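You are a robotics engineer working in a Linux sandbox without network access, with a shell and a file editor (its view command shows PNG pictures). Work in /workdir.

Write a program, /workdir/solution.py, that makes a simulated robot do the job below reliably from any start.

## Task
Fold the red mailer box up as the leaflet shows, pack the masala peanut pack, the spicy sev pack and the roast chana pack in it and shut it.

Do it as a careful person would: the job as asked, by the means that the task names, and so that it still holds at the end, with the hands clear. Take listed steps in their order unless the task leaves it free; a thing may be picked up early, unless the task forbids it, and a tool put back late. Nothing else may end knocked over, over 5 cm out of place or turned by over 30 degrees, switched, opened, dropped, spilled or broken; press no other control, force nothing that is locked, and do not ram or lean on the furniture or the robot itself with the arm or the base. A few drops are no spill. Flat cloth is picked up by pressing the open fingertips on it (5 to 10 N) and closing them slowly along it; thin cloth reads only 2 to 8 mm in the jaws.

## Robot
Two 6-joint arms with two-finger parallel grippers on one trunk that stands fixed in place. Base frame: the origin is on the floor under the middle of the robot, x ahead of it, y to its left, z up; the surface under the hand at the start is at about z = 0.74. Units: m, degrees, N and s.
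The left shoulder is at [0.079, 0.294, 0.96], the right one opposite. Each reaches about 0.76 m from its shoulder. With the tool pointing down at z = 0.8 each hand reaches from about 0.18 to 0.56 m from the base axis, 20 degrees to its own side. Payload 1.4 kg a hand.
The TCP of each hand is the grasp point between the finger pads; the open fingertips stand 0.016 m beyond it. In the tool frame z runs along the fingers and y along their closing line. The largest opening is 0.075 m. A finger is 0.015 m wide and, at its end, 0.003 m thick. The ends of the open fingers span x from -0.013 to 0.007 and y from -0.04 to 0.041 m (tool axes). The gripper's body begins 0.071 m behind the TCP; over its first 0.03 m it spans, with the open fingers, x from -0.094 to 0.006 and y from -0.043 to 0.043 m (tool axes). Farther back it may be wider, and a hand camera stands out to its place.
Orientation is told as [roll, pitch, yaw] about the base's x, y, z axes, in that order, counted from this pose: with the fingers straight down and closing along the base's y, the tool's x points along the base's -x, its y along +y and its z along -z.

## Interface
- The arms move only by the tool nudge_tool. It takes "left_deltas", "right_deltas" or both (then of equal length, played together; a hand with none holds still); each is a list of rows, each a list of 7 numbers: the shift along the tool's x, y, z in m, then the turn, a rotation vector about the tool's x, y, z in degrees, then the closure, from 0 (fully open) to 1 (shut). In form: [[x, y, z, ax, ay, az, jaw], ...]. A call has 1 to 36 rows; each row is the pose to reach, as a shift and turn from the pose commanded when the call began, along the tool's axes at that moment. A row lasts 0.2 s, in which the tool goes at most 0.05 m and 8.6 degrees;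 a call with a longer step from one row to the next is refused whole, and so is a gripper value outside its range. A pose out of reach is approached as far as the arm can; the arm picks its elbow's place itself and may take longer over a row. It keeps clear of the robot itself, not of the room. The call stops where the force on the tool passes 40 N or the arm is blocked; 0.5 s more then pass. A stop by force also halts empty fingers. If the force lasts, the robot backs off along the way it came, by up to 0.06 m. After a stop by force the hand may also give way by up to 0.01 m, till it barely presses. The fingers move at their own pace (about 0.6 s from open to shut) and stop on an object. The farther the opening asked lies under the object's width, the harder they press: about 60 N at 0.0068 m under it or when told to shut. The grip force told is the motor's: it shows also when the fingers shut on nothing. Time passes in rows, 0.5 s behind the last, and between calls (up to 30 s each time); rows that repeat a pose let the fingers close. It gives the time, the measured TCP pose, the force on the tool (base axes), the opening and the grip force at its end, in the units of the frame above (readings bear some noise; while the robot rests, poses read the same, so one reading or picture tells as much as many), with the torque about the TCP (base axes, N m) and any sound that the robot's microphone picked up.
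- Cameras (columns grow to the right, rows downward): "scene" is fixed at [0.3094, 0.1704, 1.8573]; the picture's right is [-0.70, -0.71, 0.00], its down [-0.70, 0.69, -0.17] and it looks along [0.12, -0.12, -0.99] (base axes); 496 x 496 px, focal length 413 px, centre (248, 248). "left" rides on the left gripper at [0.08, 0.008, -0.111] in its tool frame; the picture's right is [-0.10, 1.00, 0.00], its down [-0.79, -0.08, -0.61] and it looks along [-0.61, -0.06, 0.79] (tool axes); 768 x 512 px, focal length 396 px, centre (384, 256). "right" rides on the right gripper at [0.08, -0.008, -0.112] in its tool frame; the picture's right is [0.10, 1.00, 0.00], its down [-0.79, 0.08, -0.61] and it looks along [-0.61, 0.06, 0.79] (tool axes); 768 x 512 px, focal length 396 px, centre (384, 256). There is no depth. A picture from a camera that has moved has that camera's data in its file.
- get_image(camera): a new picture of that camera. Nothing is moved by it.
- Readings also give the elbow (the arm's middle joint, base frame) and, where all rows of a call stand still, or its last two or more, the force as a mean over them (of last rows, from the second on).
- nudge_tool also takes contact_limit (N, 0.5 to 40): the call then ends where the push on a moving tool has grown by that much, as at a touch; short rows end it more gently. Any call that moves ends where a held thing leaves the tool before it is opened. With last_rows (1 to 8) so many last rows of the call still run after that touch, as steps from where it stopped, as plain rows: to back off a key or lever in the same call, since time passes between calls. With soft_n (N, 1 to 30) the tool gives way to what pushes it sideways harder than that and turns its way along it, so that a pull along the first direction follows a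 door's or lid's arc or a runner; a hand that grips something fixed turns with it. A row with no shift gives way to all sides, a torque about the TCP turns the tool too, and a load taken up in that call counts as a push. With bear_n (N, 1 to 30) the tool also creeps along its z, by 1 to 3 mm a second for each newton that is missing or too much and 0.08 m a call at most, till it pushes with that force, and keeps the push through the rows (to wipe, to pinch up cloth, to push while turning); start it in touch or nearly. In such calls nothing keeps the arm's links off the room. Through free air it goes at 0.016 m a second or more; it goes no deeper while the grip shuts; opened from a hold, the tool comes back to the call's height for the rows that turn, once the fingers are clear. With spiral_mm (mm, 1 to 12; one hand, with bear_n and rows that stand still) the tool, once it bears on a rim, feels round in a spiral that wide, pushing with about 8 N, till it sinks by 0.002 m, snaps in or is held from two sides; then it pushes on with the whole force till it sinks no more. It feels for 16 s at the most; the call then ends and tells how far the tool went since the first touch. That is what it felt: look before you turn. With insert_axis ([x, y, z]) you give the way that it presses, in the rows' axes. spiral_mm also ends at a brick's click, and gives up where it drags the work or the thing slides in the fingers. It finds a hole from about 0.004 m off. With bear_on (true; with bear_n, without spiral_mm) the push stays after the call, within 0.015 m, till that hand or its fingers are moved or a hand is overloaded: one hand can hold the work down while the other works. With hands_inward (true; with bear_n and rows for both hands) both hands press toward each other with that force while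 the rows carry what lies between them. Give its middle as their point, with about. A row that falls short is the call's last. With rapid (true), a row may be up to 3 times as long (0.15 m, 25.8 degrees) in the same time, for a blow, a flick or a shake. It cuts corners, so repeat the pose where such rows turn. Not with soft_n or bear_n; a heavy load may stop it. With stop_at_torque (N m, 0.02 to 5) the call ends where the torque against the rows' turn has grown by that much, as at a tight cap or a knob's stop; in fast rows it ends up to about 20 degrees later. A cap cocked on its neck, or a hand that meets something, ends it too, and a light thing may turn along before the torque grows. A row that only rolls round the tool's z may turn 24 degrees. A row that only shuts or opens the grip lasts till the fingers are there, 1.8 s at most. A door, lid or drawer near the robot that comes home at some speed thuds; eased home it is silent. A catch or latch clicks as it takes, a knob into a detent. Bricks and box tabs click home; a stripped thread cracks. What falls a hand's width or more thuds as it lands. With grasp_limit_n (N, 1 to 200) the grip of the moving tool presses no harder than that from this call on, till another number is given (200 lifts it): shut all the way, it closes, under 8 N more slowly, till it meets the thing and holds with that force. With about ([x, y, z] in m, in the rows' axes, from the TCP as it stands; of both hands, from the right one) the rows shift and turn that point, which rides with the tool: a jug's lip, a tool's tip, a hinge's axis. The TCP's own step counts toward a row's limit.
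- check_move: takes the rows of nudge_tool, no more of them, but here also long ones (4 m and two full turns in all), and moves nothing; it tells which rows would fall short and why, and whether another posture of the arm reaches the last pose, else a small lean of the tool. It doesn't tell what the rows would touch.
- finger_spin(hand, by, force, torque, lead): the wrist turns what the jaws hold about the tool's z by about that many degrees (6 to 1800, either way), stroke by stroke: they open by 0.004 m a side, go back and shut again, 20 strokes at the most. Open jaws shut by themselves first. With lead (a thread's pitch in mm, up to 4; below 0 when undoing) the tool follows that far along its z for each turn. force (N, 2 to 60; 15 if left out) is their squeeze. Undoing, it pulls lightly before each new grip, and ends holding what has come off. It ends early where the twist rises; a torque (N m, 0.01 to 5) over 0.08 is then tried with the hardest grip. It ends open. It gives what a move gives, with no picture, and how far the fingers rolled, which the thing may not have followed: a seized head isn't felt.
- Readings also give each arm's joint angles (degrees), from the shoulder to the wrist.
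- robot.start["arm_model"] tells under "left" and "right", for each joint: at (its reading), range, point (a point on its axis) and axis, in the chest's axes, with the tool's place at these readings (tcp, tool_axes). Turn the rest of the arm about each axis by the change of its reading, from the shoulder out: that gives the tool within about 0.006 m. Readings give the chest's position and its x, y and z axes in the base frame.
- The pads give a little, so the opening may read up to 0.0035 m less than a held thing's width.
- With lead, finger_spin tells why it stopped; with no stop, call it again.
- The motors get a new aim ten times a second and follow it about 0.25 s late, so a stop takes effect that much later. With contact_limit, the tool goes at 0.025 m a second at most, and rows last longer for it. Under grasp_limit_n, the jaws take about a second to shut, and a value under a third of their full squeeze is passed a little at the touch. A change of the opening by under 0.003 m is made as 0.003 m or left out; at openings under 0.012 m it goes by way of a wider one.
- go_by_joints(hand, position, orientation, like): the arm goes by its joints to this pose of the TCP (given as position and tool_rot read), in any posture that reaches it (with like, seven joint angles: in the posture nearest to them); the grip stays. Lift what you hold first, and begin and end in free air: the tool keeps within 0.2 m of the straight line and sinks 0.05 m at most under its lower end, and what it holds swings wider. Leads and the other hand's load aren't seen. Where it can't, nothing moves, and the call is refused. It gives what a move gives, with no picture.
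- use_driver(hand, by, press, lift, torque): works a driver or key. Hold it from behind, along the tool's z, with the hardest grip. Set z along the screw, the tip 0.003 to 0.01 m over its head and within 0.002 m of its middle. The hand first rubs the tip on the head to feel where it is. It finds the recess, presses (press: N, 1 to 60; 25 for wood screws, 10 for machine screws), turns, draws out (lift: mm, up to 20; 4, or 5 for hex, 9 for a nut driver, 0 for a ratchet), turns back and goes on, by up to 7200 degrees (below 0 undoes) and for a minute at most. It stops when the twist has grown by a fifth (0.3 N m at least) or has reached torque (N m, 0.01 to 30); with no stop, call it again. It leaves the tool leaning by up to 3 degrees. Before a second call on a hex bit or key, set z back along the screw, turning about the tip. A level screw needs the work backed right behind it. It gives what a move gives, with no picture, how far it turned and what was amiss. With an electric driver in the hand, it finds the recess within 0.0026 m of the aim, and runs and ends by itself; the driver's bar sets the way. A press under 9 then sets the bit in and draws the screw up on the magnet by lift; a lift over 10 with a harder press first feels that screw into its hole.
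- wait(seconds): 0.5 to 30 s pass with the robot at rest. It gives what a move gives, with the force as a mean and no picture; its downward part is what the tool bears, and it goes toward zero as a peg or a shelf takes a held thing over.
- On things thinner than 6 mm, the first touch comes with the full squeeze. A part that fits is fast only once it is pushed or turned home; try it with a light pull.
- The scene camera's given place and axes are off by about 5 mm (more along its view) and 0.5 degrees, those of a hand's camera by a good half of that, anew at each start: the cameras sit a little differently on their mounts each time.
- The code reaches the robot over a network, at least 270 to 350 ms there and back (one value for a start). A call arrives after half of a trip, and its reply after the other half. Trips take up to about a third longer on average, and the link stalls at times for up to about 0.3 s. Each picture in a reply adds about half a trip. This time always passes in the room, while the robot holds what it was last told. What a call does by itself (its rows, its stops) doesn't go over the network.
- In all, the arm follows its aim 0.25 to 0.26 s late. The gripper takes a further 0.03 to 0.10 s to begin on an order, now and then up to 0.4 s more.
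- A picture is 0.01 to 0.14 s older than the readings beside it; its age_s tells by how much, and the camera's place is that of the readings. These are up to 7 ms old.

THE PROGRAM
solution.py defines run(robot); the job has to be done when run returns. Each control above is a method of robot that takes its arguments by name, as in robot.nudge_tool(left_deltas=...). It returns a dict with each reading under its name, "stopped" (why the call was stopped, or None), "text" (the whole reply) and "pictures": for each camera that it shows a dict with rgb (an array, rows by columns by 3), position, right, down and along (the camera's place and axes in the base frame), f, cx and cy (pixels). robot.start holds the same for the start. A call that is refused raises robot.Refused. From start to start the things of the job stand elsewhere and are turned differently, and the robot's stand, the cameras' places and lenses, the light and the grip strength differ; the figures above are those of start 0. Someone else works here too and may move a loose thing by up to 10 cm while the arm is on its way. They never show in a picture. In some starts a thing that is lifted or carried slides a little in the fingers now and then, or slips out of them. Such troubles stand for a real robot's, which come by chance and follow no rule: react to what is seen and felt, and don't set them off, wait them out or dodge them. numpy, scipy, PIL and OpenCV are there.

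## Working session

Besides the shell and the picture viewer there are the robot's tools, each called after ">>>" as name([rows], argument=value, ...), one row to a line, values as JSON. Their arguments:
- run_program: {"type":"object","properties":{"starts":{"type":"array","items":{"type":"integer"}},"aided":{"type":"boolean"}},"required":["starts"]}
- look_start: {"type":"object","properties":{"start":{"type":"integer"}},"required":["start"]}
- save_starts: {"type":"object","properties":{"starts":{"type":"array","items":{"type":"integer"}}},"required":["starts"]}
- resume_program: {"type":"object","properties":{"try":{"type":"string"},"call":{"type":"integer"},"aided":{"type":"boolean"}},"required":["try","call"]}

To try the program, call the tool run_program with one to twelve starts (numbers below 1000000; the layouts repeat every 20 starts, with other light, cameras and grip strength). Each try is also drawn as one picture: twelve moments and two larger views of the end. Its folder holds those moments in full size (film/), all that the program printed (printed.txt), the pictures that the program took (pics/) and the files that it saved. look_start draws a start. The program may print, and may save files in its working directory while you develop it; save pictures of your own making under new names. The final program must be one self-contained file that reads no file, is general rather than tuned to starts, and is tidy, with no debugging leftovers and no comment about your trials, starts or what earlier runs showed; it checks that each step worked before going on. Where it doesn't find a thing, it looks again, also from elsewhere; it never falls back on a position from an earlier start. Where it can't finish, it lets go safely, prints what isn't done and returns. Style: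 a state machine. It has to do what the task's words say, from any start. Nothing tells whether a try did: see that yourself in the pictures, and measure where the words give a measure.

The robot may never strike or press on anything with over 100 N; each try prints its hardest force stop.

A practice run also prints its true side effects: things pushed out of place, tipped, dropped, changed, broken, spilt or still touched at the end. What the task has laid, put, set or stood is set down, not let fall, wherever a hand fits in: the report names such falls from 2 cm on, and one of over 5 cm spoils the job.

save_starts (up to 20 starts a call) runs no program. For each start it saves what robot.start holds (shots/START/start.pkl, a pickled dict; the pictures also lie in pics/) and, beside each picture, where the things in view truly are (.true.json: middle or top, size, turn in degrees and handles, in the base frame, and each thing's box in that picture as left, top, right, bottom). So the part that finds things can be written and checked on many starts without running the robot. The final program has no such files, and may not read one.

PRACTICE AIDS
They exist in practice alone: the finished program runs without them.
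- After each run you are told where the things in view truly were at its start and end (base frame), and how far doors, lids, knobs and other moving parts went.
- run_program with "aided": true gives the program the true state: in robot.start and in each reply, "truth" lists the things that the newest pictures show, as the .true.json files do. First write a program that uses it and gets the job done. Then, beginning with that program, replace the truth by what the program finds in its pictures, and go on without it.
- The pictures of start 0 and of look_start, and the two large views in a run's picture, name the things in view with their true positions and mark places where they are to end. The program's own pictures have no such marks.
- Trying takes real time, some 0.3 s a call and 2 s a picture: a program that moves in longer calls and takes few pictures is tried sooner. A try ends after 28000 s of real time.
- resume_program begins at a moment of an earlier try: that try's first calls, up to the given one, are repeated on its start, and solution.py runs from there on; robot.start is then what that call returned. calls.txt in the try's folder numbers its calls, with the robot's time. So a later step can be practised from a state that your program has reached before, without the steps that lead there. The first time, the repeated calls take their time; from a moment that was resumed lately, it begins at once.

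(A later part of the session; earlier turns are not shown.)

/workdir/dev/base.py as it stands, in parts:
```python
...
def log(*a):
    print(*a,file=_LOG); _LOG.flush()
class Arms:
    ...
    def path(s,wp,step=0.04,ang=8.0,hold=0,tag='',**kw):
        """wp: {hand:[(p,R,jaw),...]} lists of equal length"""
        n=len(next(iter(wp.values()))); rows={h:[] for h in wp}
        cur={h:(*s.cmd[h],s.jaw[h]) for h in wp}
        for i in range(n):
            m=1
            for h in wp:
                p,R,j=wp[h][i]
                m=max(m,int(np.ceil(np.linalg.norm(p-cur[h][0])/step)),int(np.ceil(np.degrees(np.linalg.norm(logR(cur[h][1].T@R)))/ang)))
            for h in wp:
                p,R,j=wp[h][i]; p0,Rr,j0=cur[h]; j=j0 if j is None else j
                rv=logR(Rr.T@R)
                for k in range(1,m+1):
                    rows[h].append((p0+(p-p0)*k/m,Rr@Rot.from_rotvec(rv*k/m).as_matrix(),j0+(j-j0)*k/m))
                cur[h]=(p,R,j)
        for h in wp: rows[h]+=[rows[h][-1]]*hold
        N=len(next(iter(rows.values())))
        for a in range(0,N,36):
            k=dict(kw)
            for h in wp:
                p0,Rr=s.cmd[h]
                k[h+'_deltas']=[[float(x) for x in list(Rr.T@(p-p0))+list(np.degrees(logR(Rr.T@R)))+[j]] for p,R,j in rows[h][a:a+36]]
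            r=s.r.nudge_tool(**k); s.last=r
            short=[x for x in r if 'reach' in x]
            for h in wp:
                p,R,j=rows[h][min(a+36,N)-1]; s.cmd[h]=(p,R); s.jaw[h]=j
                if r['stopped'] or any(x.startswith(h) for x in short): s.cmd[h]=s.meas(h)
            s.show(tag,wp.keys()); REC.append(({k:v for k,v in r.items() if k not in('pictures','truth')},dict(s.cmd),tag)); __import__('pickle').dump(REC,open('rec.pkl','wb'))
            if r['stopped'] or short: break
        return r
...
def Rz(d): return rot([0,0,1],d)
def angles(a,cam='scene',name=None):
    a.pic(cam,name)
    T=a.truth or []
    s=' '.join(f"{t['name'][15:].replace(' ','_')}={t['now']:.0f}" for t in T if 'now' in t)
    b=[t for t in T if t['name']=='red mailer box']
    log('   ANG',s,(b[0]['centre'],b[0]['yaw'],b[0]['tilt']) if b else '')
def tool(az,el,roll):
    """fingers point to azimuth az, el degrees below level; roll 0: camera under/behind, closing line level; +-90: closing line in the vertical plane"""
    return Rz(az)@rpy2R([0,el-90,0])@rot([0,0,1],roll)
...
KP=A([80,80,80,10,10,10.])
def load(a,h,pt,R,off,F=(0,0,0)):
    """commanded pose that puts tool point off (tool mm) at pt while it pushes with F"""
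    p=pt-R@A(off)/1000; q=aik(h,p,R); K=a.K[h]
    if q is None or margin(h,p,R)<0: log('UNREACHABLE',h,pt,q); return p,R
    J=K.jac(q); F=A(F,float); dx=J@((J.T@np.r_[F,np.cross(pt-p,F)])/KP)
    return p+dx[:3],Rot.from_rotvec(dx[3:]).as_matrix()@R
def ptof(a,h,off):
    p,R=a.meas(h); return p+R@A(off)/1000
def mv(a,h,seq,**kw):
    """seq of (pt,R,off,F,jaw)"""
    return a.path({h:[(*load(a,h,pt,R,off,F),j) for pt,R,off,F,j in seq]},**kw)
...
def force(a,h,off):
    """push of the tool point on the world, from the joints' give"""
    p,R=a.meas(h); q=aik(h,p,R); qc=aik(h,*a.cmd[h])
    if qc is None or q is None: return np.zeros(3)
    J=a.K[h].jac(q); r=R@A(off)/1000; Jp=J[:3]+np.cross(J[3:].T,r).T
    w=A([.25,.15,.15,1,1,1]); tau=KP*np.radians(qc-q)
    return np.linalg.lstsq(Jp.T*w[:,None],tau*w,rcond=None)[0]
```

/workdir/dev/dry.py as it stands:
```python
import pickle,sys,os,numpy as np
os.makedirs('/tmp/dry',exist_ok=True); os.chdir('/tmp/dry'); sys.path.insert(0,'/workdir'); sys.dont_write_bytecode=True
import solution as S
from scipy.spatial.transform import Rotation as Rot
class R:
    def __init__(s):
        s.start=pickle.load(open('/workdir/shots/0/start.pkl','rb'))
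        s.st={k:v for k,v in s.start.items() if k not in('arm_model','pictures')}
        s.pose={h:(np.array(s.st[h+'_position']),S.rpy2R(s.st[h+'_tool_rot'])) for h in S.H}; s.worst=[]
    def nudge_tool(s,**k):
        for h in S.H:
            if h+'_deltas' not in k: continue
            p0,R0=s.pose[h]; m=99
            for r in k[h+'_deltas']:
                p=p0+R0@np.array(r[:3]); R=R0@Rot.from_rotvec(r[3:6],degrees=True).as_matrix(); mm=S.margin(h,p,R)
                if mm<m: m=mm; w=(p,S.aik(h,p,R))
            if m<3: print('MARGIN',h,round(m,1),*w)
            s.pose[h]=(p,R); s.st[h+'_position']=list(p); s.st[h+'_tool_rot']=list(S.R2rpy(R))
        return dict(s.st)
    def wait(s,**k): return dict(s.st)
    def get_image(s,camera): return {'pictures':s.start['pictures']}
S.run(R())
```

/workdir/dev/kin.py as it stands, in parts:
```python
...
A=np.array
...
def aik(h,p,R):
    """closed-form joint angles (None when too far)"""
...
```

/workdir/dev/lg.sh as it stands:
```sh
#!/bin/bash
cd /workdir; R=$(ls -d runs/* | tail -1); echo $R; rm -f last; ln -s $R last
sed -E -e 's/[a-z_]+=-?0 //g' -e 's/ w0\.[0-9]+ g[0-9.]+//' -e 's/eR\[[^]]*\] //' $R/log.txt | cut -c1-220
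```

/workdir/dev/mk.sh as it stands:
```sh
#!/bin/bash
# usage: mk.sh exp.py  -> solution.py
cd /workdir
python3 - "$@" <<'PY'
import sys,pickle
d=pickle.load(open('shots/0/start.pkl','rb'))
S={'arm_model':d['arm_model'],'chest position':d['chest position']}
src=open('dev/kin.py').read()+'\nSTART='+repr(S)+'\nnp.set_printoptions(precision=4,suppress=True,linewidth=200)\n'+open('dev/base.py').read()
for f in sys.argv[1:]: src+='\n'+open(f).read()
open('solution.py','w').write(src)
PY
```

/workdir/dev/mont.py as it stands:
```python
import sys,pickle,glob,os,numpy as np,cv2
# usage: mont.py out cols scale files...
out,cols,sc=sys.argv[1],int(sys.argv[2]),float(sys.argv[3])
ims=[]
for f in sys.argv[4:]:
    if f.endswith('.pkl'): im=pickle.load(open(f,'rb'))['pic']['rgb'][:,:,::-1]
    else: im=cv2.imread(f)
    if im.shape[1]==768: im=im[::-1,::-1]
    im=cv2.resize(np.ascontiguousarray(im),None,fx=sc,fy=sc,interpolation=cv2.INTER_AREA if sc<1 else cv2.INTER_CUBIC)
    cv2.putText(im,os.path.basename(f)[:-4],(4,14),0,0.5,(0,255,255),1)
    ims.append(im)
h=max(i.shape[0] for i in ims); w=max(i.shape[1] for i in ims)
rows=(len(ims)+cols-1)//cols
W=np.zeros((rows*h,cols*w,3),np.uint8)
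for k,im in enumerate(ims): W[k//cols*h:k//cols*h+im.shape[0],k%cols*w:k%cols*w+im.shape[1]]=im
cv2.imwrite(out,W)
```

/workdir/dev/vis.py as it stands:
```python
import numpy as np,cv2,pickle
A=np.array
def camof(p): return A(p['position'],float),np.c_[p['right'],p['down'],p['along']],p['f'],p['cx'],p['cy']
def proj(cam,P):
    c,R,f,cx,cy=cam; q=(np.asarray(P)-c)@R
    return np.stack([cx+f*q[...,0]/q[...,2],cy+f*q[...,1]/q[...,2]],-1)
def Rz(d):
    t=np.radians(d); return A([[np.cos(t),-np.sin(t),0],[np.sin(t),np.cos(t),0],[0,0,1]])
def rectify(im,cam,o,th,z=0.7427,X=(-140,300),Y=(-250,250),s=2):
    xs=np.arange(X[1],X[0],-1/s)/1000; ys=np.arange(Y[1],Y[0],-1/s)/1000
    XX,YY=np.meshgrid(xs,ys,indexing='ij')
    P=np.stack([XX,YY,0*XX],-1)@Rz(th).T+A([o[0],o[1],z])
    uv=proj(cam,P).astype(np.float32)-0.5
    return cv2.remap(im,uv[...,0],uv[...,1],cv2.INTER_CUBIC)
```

View /workdir/pics/a.png

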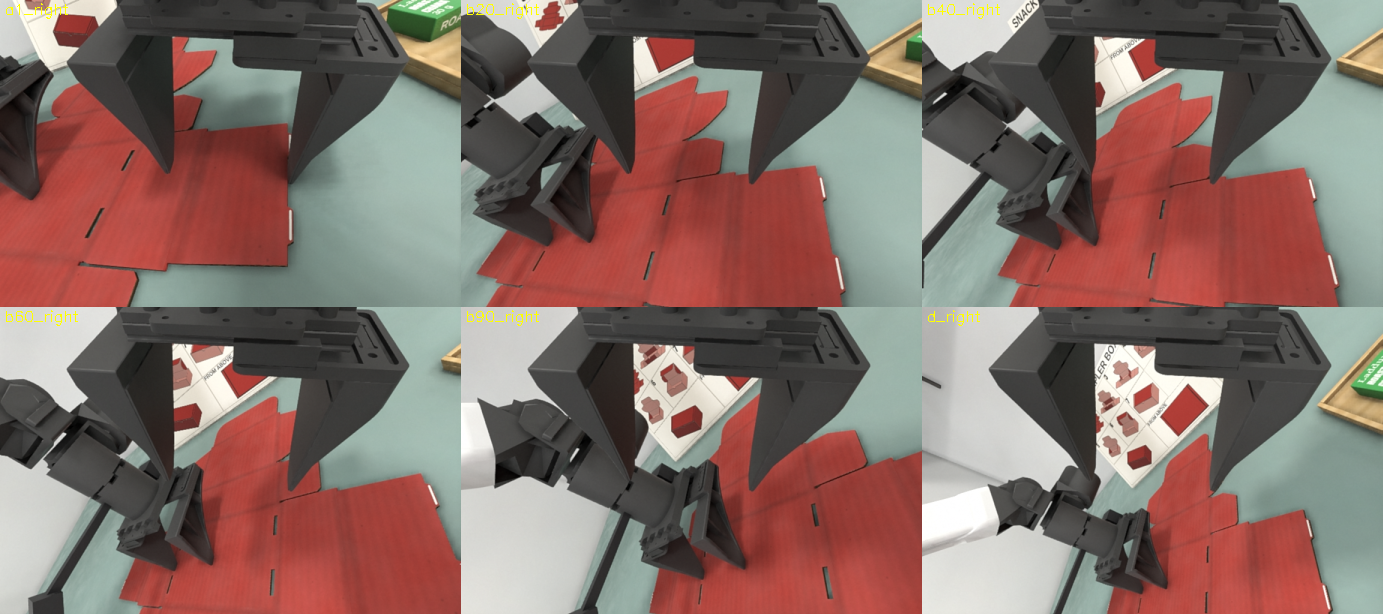

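```bash
cd /workdir
cat > /tmp/t.py <<'EOF'
import sys; sys.path.insert(0,'dev')
from vis import *
ims=[]
for i in range(20):
    p=pickle.load(open(f'shots/{i}/start.pkl','rb'))['pictures']['scene']
    im=rectify(p['rgb'][:,:,::-1].copy(),camof(p),(0,0),0,z=0.74,X=(100,900),Y=(-400,600),s=0.38)
    for x in (200,250,700): cv2.line(im,(0,int((900-x)*.38)),(1000,int((900-x)*.38)),(0,255,255),1)
    for y in (0,): cv2.line(im,(int((600-y)*.38),0),(int((600-y)*.38),1000),(0,255,255),1)
    cv2.putText(im,str(i),(4,14),0,0.5,(0,255,255),1)
    ims.append(im)
cv2.imwrite('pics/a.png',np.vstack([np.hstack(ims[k*5:k*5+5]) for k in range(4)]))
EOF
python3 /tmp/t.py
```

```text
(no output)
```

View /workdir/pics/a.png

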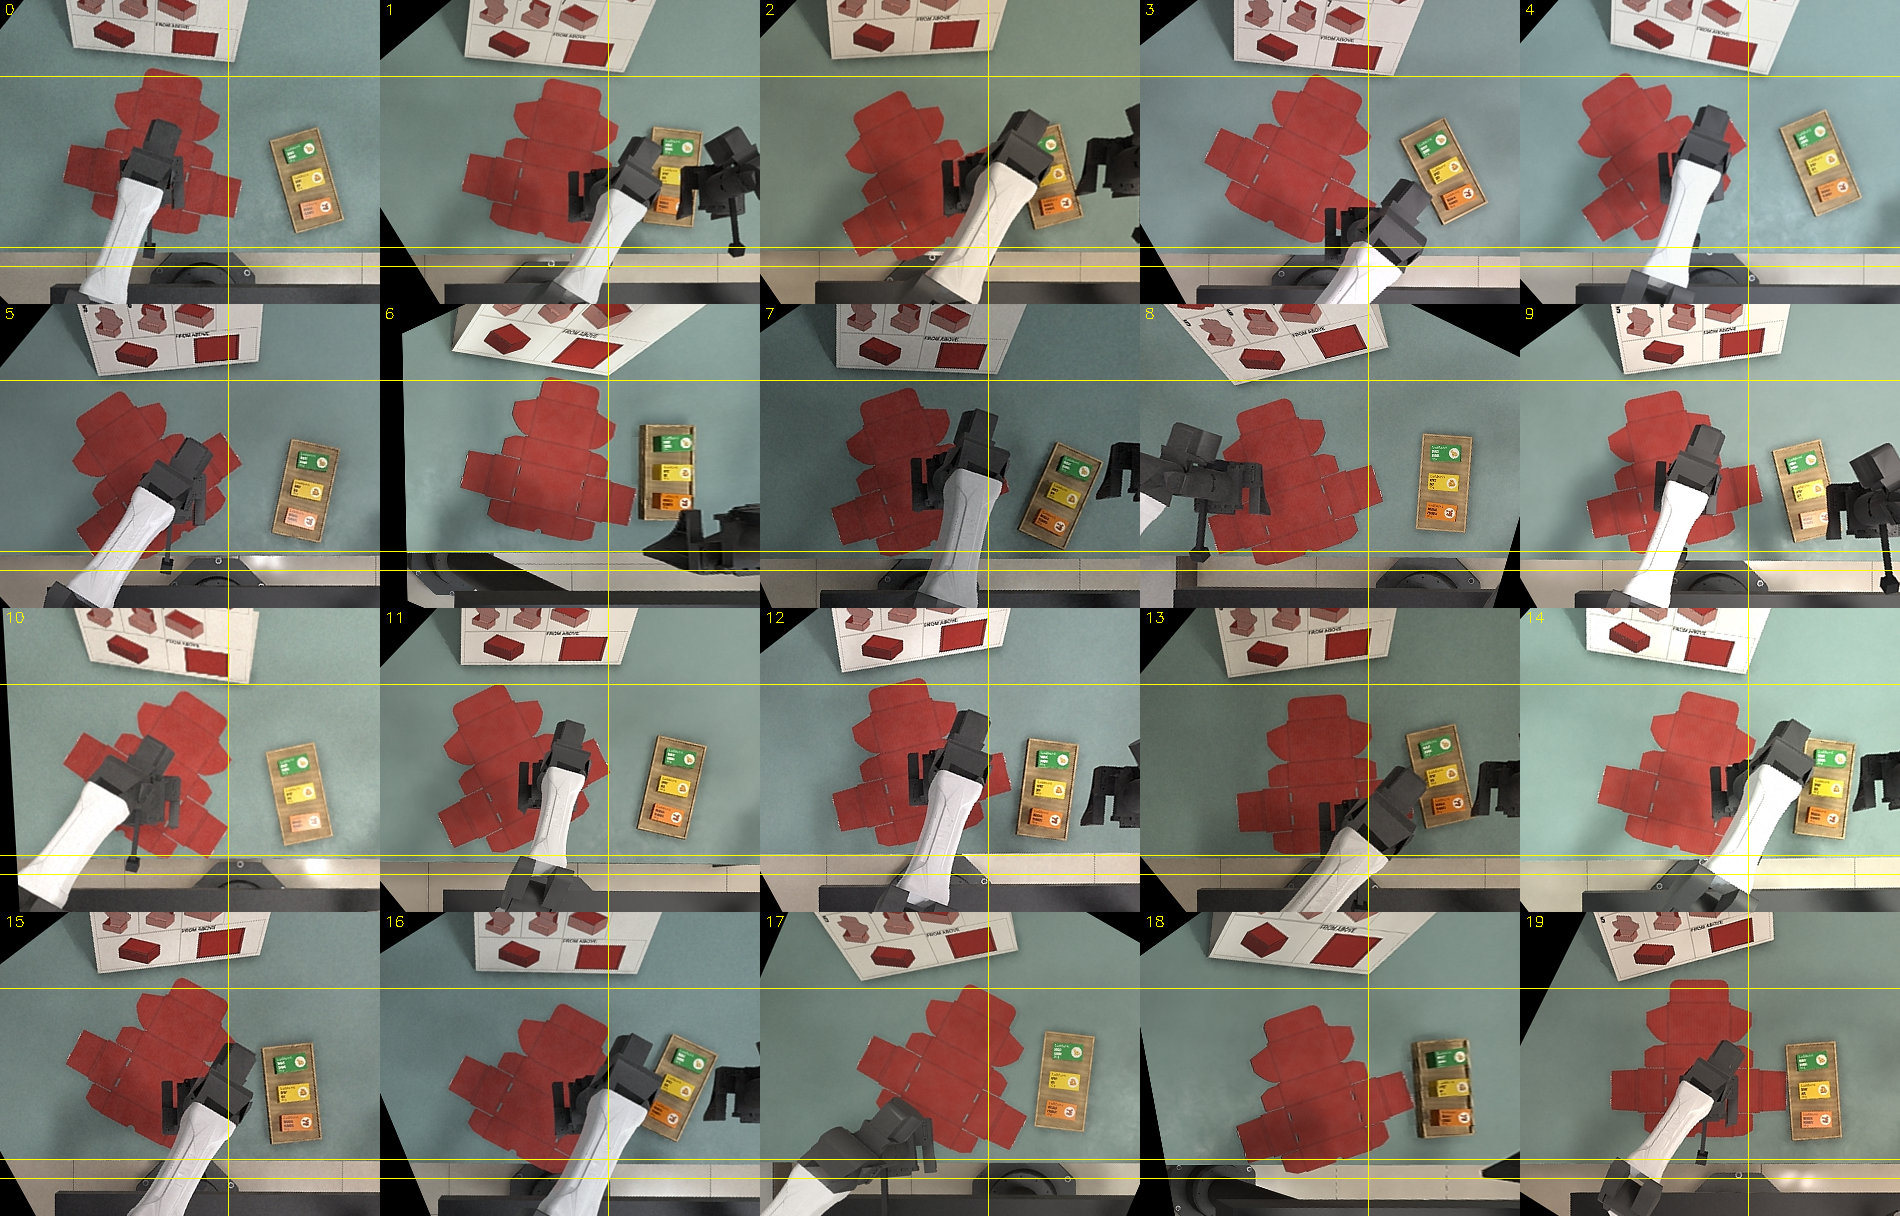

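```bash
cd /workdir && cat >> dev/base.py <<'EOF'
def boxtruth(a):
    b=[t for t in (a.truth or []) if t['name']=='red mailer box']
    if not b: return A([0.32,0.17,0.74]),Rz(0)
    return A(b[0]['centre'][:2]+[0.74]),Rz(b[0]['yaw']+90)
Z3=(0,0,0); TIP=A([0,0,16.])
EOF
cat > dev/e5.py <<'EOF'
def run(robot):
    a=Arms(robot)
    O=A([0.424,0.196,0.74]); B=Rz(-11.7)
    def P(x,y,z): return O+B@A([x,y,z])/1000
    def st(): log('    at',np.round(B.T@(ptof(a,'right',TIP)-O)*1000,1),'F',np.round(B.T@force(a,'right',TIP),1))
    R=tool(0,75,0)
    mv(a,'left',[(P(25,30,30),B@R,TIP,Z3,0)])
    mv(a,'left',[(P(25,30,3),B@R,TIP,Z3,0),(P(25,30,3),B@R,TIP,(0,0,-6),0)],step=0.01)
    O=A([0.32,0.17,0.74]); B=Rz(0)
    mv(a,'left',[(P(25,30,3),B@R,TIP,(0,0,-6),0)],step=0.01,ang=2)
    mv(a,'left',[(P(25,30,3),B@R,TIP,(0,0,-14),0)],step=0.01,ang=2)
    angles(a,'scene','s'); O,B=boxtruth(a)
    RR=tool(50,45,90); Y=-50
    mv(a,'right',[(P(-60,-350,180),tool(50,60,45),TIP,Z3,1),(P(-140,Y,60),RR,TIP,Z3,1),(P(-140,Y,-20),RR,TIP,Z3,1)])
    angles(a,'right','a')
    mv(a,'right',[(P(-108,Y,-20),RR,TIP,Z3,1)],step=0.01); st()
    angles(a,'right','b')
    def arc(ts):
        seq=[]
        for t in ts:
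            u=A([-np.cos(np.radians(t)),0,np.sin(np.radians(t))]); n=A([u[2],0,-u[0]])
            seq.append((P(*(A([-56.4,Y,1.3])+54*u-4*n)),RR,TIP,Z3,1))
        mv(a,'right',seq,step=0.01,tag=f't{t}'); st(); angles(a,'right',f'c{t}')
    for ts in ((0,10),(20,30),(40,50),(35,20,5),(20,40,60,70),(80,90),(100,),(80,60,40),(20,)): arc(ts)
    robot.wait(seconds=10); angles(a,'right','d')
    robot.wait(seconds=20); angles(a,'right','d')
EOF
dev/mk.sh dev/e5.py; python3 dev/dry.py
```

```text
(no output)
```

```bash
cd /workdir && sed -i 's/tool(50,45,90)/tool(55,45,-90)/; s/tool(50,60,45)/tool(50,60,-45)/' dev/e5.py; dev/mk.sh dev/e5.py; python3 dev/dry.py
```

```text
(no output)
```

>>> run_program(starts=[0], aided=true)

```text
start 0: the program ran to its end; ended at 62 s after 31 calls; force stops 0; side effects: gift is still touched; picture: runs/012_start0/film.png
truly, at the start (base frame, m): red mailer box middle [0.424, 0.196, 0.741], turned -102.0 degrees; masala peanut pack middle [0.352, -0.226, 0.757], turned -77.0 degrees; red mailer box inside top [0.427, 0.195, 0.743], turned -102.0 degrees; spicy sev pack middle [0.426, -0.205, 0.757], turned -74.0 degrees; roast chana pack middle [0.499, -0.184, 0.757], turned -71.0 degrees; red mailer box front wall middle [0.337, 0.214, 0.741], turned to 0.0 degrees (shut 90.0, open 0.0); red mailer box right front ear middle [0.314, 0.101, 0.741], turned to -0.0 degrees (shut 90.0, open 0.0); red mailer box right outer wall middle [0.398, 0.072, 0.741], turned to -0.0 degrees (shut 90.0, open 0.0); red mailer box left front ear middle [0.361, 0.326, 0.741], turned to -0.0 degrees (shut 90.0, open 0.0); red mailer box right wall top middle [0.391, 0.037, 0.741], turned to 0.0 degrees (shut 90.0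, open 0.0); red mailer box back wall middle [0.511, 0.178, 0.741], turned to -0.0 degrees (shut 90.0, open 0.0); red mailer box left outer wall middle [0.449, 0.319, 0.741], turned to -0.0 degrees (shut 90.0, open 0.0); red mailer box right back ear middle [0.486, 0.065, 0.741], turned to 0.0 degrees (shut 90.0, open 0.0); red mailer box right inner wall middle [0.384, 0.003, 0.741], turned to 0.0 degrees (shut 90.0, open 0.0); red mailer box left wall top middle [0.456, 0.354, 0.741], turned to 0.0 degrees (shut 90.0, open 0.0); red mailer box left back ear middle [0.533, 0.291, 0.741], turned to 0.0 degrees (shut 90.0, open 0.0)
truly, at the end (base frame, m): red mailer box middle [0.368, 0.186, 0.741], turned -93.0 degrees; masala peanut pack middle [0.352, -0.226, 0.757], turned -77.0 degrees; red mailer box inside top [0.372, 0.186, 0.743], turned -93.0 degrees; spicy sev pack middle [0.426, -0.205, 0.757], turned -74.0 degrees; roast chana pack middle [0.499, -0.184, 0.757], turned -71.0 degrees; red mailer box front wall middle [0.28, 0.19, 0.742], turned to 0.0 degrees (shut 90.0, open 0.0); red mailer box back wall middle [0.457, 0.181, 0.741], turned to -0.0 degrees (shut 90.0, open 0.0); red mailer box right front ear middle [0.275, 0.075, 0.742], turned to 0.0 degrees (shut 90.0, open 0.0); red mailer box left outer wall middle [0.374, 0.312, 0.741], turned to 0.0 degrees (shut 90.0, open 0.0); red mailer box left front ear middle [0.286, 0.305, 0.742], turned to 0.0 degrees (shut 90.0, open 0.0); red mailer box left back ear middle [0.461, 0.296, 0.742], turned to 0.0 degrees (shut 90.0, open 0.0); red mailer box right outer wall middle [0.362, 0.06, 0.741], turned to 0.0 degrees (shut 90.0, open 0.0); red mailer box left wall top middle [0.376, 0.347,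 0.741], turned to 0.0 degrees (shut 90.0, open 0.0); red mailer box right back ear middle [0.45, 0.067, 0.742], turned to 0.0 degrees (shut 90.0, open 0.0); red mailer box right wall top middle [0.36, 0.024, 0.741], turned to 0.0 degrees (shut 90.0, open 0.0); red mailer box right inner wall middle [0.359, -0.011, 0.741], turned to -0.0 degrees (shut 90.0, open 0.0)
truly, parts that move: red mailer box front wall turns from 90 (shut) to 0 (open) degrees: 0 at the start, 0 to 0 on the way, 0 at the end; red mailer box right front ear turns from 90 (shut) to 0 (open) degrees: -0 at the start, -0 to -0 on the way, 0 at the end; red mailer box right outer wall turns from 90 (shut) to 0 (open) degrees: -0 at the start, -0 to -0 on the way, 0 at the end; red mailer box left front ear turns from 90 (shut) to 0 (open) degrees: -0 at the start, -0 to -0 on the way, 0 at the end; red mailer box right wall top turns from 90 (shut) to 0 (open) degrees: 0 at the start, 0 to 0 on the way, 0 at the end; red mailer box back wall turns from 90 (shut) to 0 (open) degrees: -0 at the start, -0 to -0 on the way, -0 at the end; red mailer box left outer wall turns from 90 (shut) to 0 (open) degrees: -0 at the start, -0 to -0 on the way, 0 at the end; red mailer box right back ear turns from 90 (shut) to 0 (open) degrees: 0 at the start, 0 to 0 on the way, 0 at the end
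```

```bash
cd /workdir && dev/lg.sh | tail -n +3; R=last; python3 dev/mont.py pics/a.png 3 0.6 $R/s_scene.pkl $R/a_right.pkl $R/b_right.pkl $R/c30_right.pkl $R/c90_right.pkl $R/d_right.pkl
```

```text
t3.8  l p[0.4507 0.2205 0.7607] e[15.7 -3.8 16.8] F[-1.1, -0.5, 7.1]
t6.8  l p[0.3591 0.1994 0.7616] e[30.9 -5.  11.6] F[2.3, -0.1, 6.3]
t8.2  l p[0.3567 0.1995 0.7603] e[ 45.5 -10.7  21.5] F[1.9, 1.3, 12.2]
   ANG ([0.368, 0.186, 0.741], -93.0, 0)
t13.7  r p[0.2341 0.0648 0.8383] e[0. 0. 0.] F[0.3, -2.0, 0.7]
    {'right hand out of reach, approached as far as the arm can': "row 21 (row 21: the arm would meet the robot's body; short by 0.038 m and 6.0 degrees)"}
   ANG ([0.368, 0.186, 0.741], -93.0, 0)
t15.2  r p[0.2343 0.0664 0.8344] e[0. 0. 0.] F[-0.3, -2.8, 0.8]
    {'right hand out of reach, approached as far as the arm can': "row 1 (row 1: the arm would meet the robot's body; short by 0.006 m and 1.0 degrees)"}
    at [-121.3 -117.7   82.4] F [0. 0. 0.]
   ANG ([0.368, 0.186, 0.741], -93.0, 0)
t16.7 t10 r p[0.2345 0.0668 0.8348] e[0. 0. 0.] F[-0.1, -0.9, -0.4]
    {'right hand out of reach, approached as far as the arm can': "row 1 (row 1: the arm would meet the robot's body; short by 0.01 m and 1.0 degrees)"}
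    at [-121.1 -117.3   82.8] F [0. 0. 0.]
   ANG ([0.368, 0.186, 0.741], -93.0, 0)
t18.2 t30 r p[0.2345 0.0668 0.8348] e[0. 0. 0.] F[0.2, -0.1, 0.0]
    {'right hand out of reach, approached as far as the arm can': "row 1 (row 1: the arm would meet the robot's body; short by 0.009 m and 1.0 degrees)"}
    at [-121.1 -117.3   82.8] F [0. 0. 0.]
   ANG ([0.368, 0.186, 0.741], -93.0, 0)
t19.6 t50 r p[0.2349 0.0688 0.8351] e[0. 0. 0.] F[-0.5, -1.8, 0.0]
    {'right hand out of reach, approached as far as the arm can': "row 1 (row 1: the arm would meet the robot's body; short by 0.008 m and 1.0 degrees)"}
    at [-120.8 -115.2   83.1] F [0. 0. 0.]
   ANG ([0.368, 0.186, 0.741], -93.0, 0)
t21.1 t5 r p[0.2351 0.0686 0.8349] e[0. 0. 0.] F[0.0, -0.7, 0.7]
    {'right hand out of reach, approached as far as the arm can': "row 1 (row 1: the arm would meet the robot's body; short by 0.01 m and 1.0 degrees)"}
    at [-120.6 -115.4   82.9] F [0. 0. 0.]
   ANG ([0.368, 0.186, 0.741], -93.0, 0)
t22.7 t70 r p[0.2351 0.0687 0.8349] e[0. 0. 0.] F[0.3, -0.3, 0.7]
    {'right hand out of reach, approached as far as the arm can': "row 1 (row 1: the arm would meet the robot's body; short by 0.009 m and 1.0 degrees)"}
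    at [-120.6 -115.3   82.9] F [0. 0. 0.]
   ANG ([0.368, 0.186, 0.741], -93.0, 0)
t24.2 t90 r p[0.2351 0.0687 0.8349] e[0. 0. 0.] F[0.3, -0.5, 0.7]
    {'right hand out of reach, approached as far as the arm can': "row 1 (row 1: the arm would meet the robot's body; short by 0.01 m and 1.0 degrees)"}
    at [-120.6 -115.3   82.9] F [0. 0. 0.]
   ANG ([0.368, 0.186, 0.741], -93.0, 0)
t25.8 t100 r p[0.2363 0.0698 0.835 ] e[0. 0. 0.] F[-0.3, 0.1, 0.6]
    {'right hand out of reach, approached as far as the arm can': "row 1 (row 1: the arm would meet the robot's body; short by 0.009 m and 1.0 degrees)"}
    at [-119.4 -114.1   83.1] F [0. 0. 0.]
   ANG ([0.368, 0.186, 0.741], -93.0, 0)
t27.2 t40 r p[0.2361 0.0698 0.835 ] e[0. 0. 0.] F[0.5, -0.3, 0.9]
    {'right hand out of reach, approached as far as the arm can': "row 1 (row 1: the arm would meet the robot's body; short by 0.01 m and 1.0 degrees)"}
    at [-119.6 -114.1   83.1] F [0. 0. 0.]
   ANG ([0.368, 0.186, 0.741], -93.0, 0)
t28.8 t20 r p[0.2361 0.0698 0.835 ] e[0. 0. 0.] F[-0.1, -0.7, 0.0]
    {'right hand out of reach, approached as far as the arm can': "row 1 (row 1: the arm would meet the robot's body; short by 0.01 m and 1.0 degrees)"}
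    at [-119.6 -114.1   83.1] F [0. 0. 0.]
   ANG ([0.368, 0.186, 0.741], -93.0, 0)
   ANG ([0.368, 0.186, 0.741], -93.0, 0)
   ANG ([0.368, 0.186, 0.741], -93.0, 0)
```

View /workdir/pics/a.png

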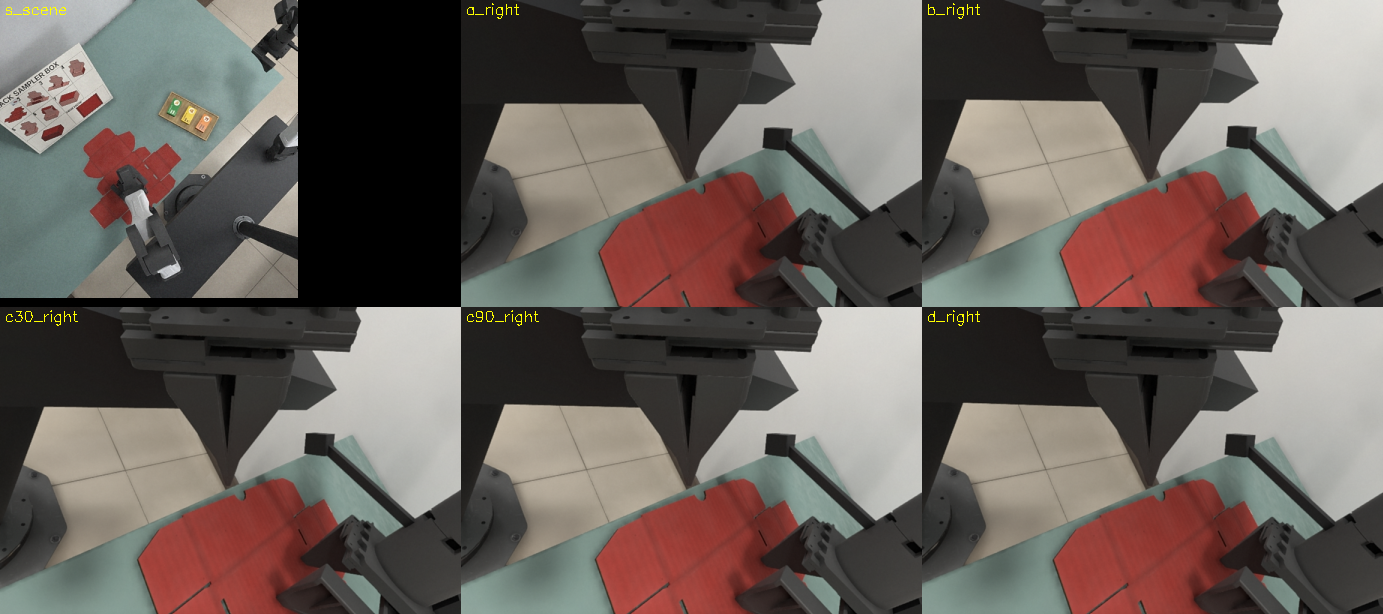

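```bash
cd /workdir; ls dev runs; cat dev/base.py
```

```text
dev:
base.py
dry.py
e1.py
e2.py
e3.py
e4.py
e5.py
kin.py
lg.sh
mk.sh
mont.py
vis.py

runs:
002_start0
003_start0
004_start0
005_start0
006_start0
007_start0
008_start0
009_start0
010_start0
011_start0
012_start0
_LOG=open('log.txt','w')
def log(*a):
    print(*a,file=_LOG); _LOG.flush()
class Arms:
    def __init__(s,robot):
        s.r=robot; s.last=robot.start
        s.K={h:Kin(START,h) for h in H}
        s.cmd={h:s.meas(h) for h in H}
        s.jaw={h:1-s.last[h+'_grip_width']/0.075 for h in H}
        s.jaw={h:float(np.clip(v,0,1)) for h,v in s.jaw.items()}
    def meas(s,h): return A(s.last[h+'_position']),rpy2R(s.last[h+'_tool_rot'])
    def q(s,h): return A(s.last[h+'_joint angles'])[IDX]
    def path(s,wp,step=0.04,ang=8.0,hold=0,tag='',**kw):
        """wp: {hand:[(p,R,jaw),...]} lists of equal length"""
        n=len(next(iter(wp.values()))); rows={h:[] for h in wp}
        cur={h:(*s.cmd[h],s.jaw[h]) for h in wp}
        for i in range(n):
            m=1
            for h in wp:
                p,R,j=wp[h][i]
                m=max(m,int(np.ceil(np.linalg.norm(p-cur[h][0])/step)),int(np.ceil(np.degrees(np.linalg.norm(logR(cur[h][1].T@R)))/ang)))
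            for h in wp:
                p,R,j=wp[h][i]; p0,Rr,j0=cur[h]; j=j0 if j is None else j
                rv=logR(Rr.T@R)
                for k in range(1,m+1):
                    rows[h].append((p0+(p-p0)*k/m,Rr@Rot.from_rotvec(rv*k/m).as_matrix(),j0+(j-j0)*k/m))
                cur[h]=(p,R,j)
        for h in wp: rows[h]+=[rows[h][-1]]*hold
        N=len(next(iter(rows.values())))
        for a in range(0,N,36):
            k=dict(kw)
            for h in wp:
                p0,Rr=s.cmd[h]
                k[h+'_deltas']=[[float(x) for x in list(Rr.T@(p-p0))+list(np.degrees(logR(Rr.T@R)))+[j]] for p,R,j in rows[h][a:a+36]]
            r=s.r.nudge_tool(**k); s.last=r
            short=[x for x in r if 'reach' in x]
            for h in wp:
                p,R,j=rows[h][min(a+36,N)-1]; s.cmd[h]=(p,R); s.jaw[h]=j
                if r['stopped'] or any(x.startswith(h) for x in short): s.cmd[h]=s.meas(h)
            s.show(tag,wp.keys()); REC.append(({k:v for k,v in r.items() if k not in('pictures','truth')},dict(s.cmd),tag)); __import__('pickle').dump(REC,open('rec.pkl','wb'))
            if r['stopped'] or short: break
        return r
    def show(s,tag,hs):
        r=s.last
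        for h in hs:
            p,R=s.meas(h); pc,Rc=s.cmd[h]
            log(f"t{r['time']:.1f} {tag} {h[0]} p{np.round(p,4)} e{np.round(1000*(p-pc),1)} eR{np.round(np.degrees(logR(R@Rc.T)),1)} F{r[h+'_wrist_force']} w{r[h+'_grip_width']} g{r[h+'_grip_force']}")
        ex={k:v for k,v in r.items() if not any(k==h+'_'+x for h in H for x in ('position','tool_rot','wrist_force','wrist_torque','grip_width','grip_force','joint angles','elbow')) and k not in('text','time','truth','pictures','chest position','chest axes') and 'allow a turn' not in k and 'mean force' not in k and v}
        if ex: log('   ',ex)
    def go(s,h,p,R=None,jaw=None,**kw):
        return s.path({h:[(A(p,float),s.cmd[h][1] if R is None else R,jaw)]},**kw)
    def pic(s,c,name=None):
        r=s.r.get_image(camera=c)
        if name:
            import pickle
            pickle.dump({'pic':r['pictures'][c],'truth':r.get('truth'),'read':{k:v for k,v in s.last.items() if k!='pictures'},'cmd':dict(s.cmd)},open(f'{name}_{c}.pkl','wb'))
        s.truth=r.get('truth')
        return r['pictures'][c]
H=('left','right'); REC=[]
def frame(z,y):
    z=A(z,float); z/=np.linalg.norm(z); y=A(y,float); y=y-z*(y@z); y/=np.linalg.norm(y)
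    return np.c_[np.cross(y,z),y,z]
def Rz(d): return rot([0,0,1],d)
def angles(a,cam='scene',name=None):
    a.pic(cam,name)
    T=a.truth or []
    s=' '.join(f"{t['name'][15:].replace(' ','_')}={t['now']:.0f}" for t in T if 'now' in t)
    b=[t for t in T if t['name']=='red mailer box']
    log('   ANG',s,(b[0]['centre'],b[0]['yaw'],b[0]['tilt']) if b else '')
def tool(az,el,roll):
    """fingers point to azimuth az, el degrees below level; roll 0: camera under/behind, closing line level; +-90: closing line in the vertical plane"""
    return Rz(az)@rpy2R([0,el-90,0])@rot([0,0,1],roll)
def tcp(tip,R): return tip-R@A([0,0,0.016])
def tipof(a,h):
    p,R=a.meas(h); return p+R@A([0,0,0.016])
def touch(a,h,tip,R,jaw,depth=0.016):
    """lower the tip below the nominal height; return the read height of the surface"""
    a.path({h:[(tcp(tip+A([0,0,0.012]),R),R,jaw)]},tag='above')
    a.path({h:[(tcp(tip-A([0,0,depth]),R),R,jaw)]},step=0.006,hold=1,tag='touch')
    z=tipof(a,h)[2]; log('   surface',h,round(z,4),'tip',tipof(a,h)); return z
KP=A([80,80,80,10,10,10.])
def load(a,h,pt,R,off,F=(0,0,0)):
    """commanded pose that puts tool point off (tool mm) at pt while it pushes with F"""
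    p=pt-R@A(off)/1000; q=aik(h,p,R); K=a.K[h]
    if q is None or margin(h,p,R)<0: log('UNREACHABLE',h,pt,q); return p,R
    J=K.jac(q); F=A(F,float); dx=J@((J.T@np.r_[F,np.cross(pt-p,F)])/KP)
    return p+dx[:3],Rot.from_rotvec(dx[3:]).as_matrix()@R
def ptof(a,h,off):
    p,R=a.meas(h); return p+R@A(off)/1000
def mv(a,h,seq,**kw):
    """seq of (pt,R,off,F,jaw)"""
    return a.path({h:[(*load(a,h,pt,R,off,F),j) for pt,R,off,F,j in seq]},**kw)
def touch2(a,h,pt,R,off,jaw,F=3):
    mv(a,h,[(pt+A([0,0,0.012]),R,off,(0,0,0),jaw)],tag='above')
    mv(a,h,[(pt-A([0,0,0.006]),R,off,(0,0,-F/2),jaw),(pt-A([0,0,0.006]),R,off,(0,0,-F),jaw)],step=0.006,hold=1,tag='touch')
    z=ptof(a,h,off)[2]; log('   surface',h,ptof(a,h,off)); return z
def force(a,h,off):
    """push of the tool point on the world, from the joints' give"""
    p,R=a.meas(h); q=aik(h,p,R); qc=aik(h,*a.cmd[h])
    if qc is None or q is None: return np.zeros(3)
    J=a.K[h].jac(q); r=R@A(off)/1000; Jp=J[:3]+np.cross(J[3:].T,r).T
    w=A([.25,.15,.15,1,1,1]); tau=KP*np.radians(qc-q)
    return np.linalg.lstsq(Jp.T*w[:,None],tau*w,rcond=None)[0]
def boxtruth(a):
    b=[t for t in (a.truth or []) if t['name']=='red mailer box']
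    if not b: return A([0.32,0.17,0.74]),Rz(0)
    return A(b[0]['centre'][:2]+[0.74]),Rz(b[0]['yaw']+90)
Z3=(0,0,0); TIP=A([0,0,16.])
```

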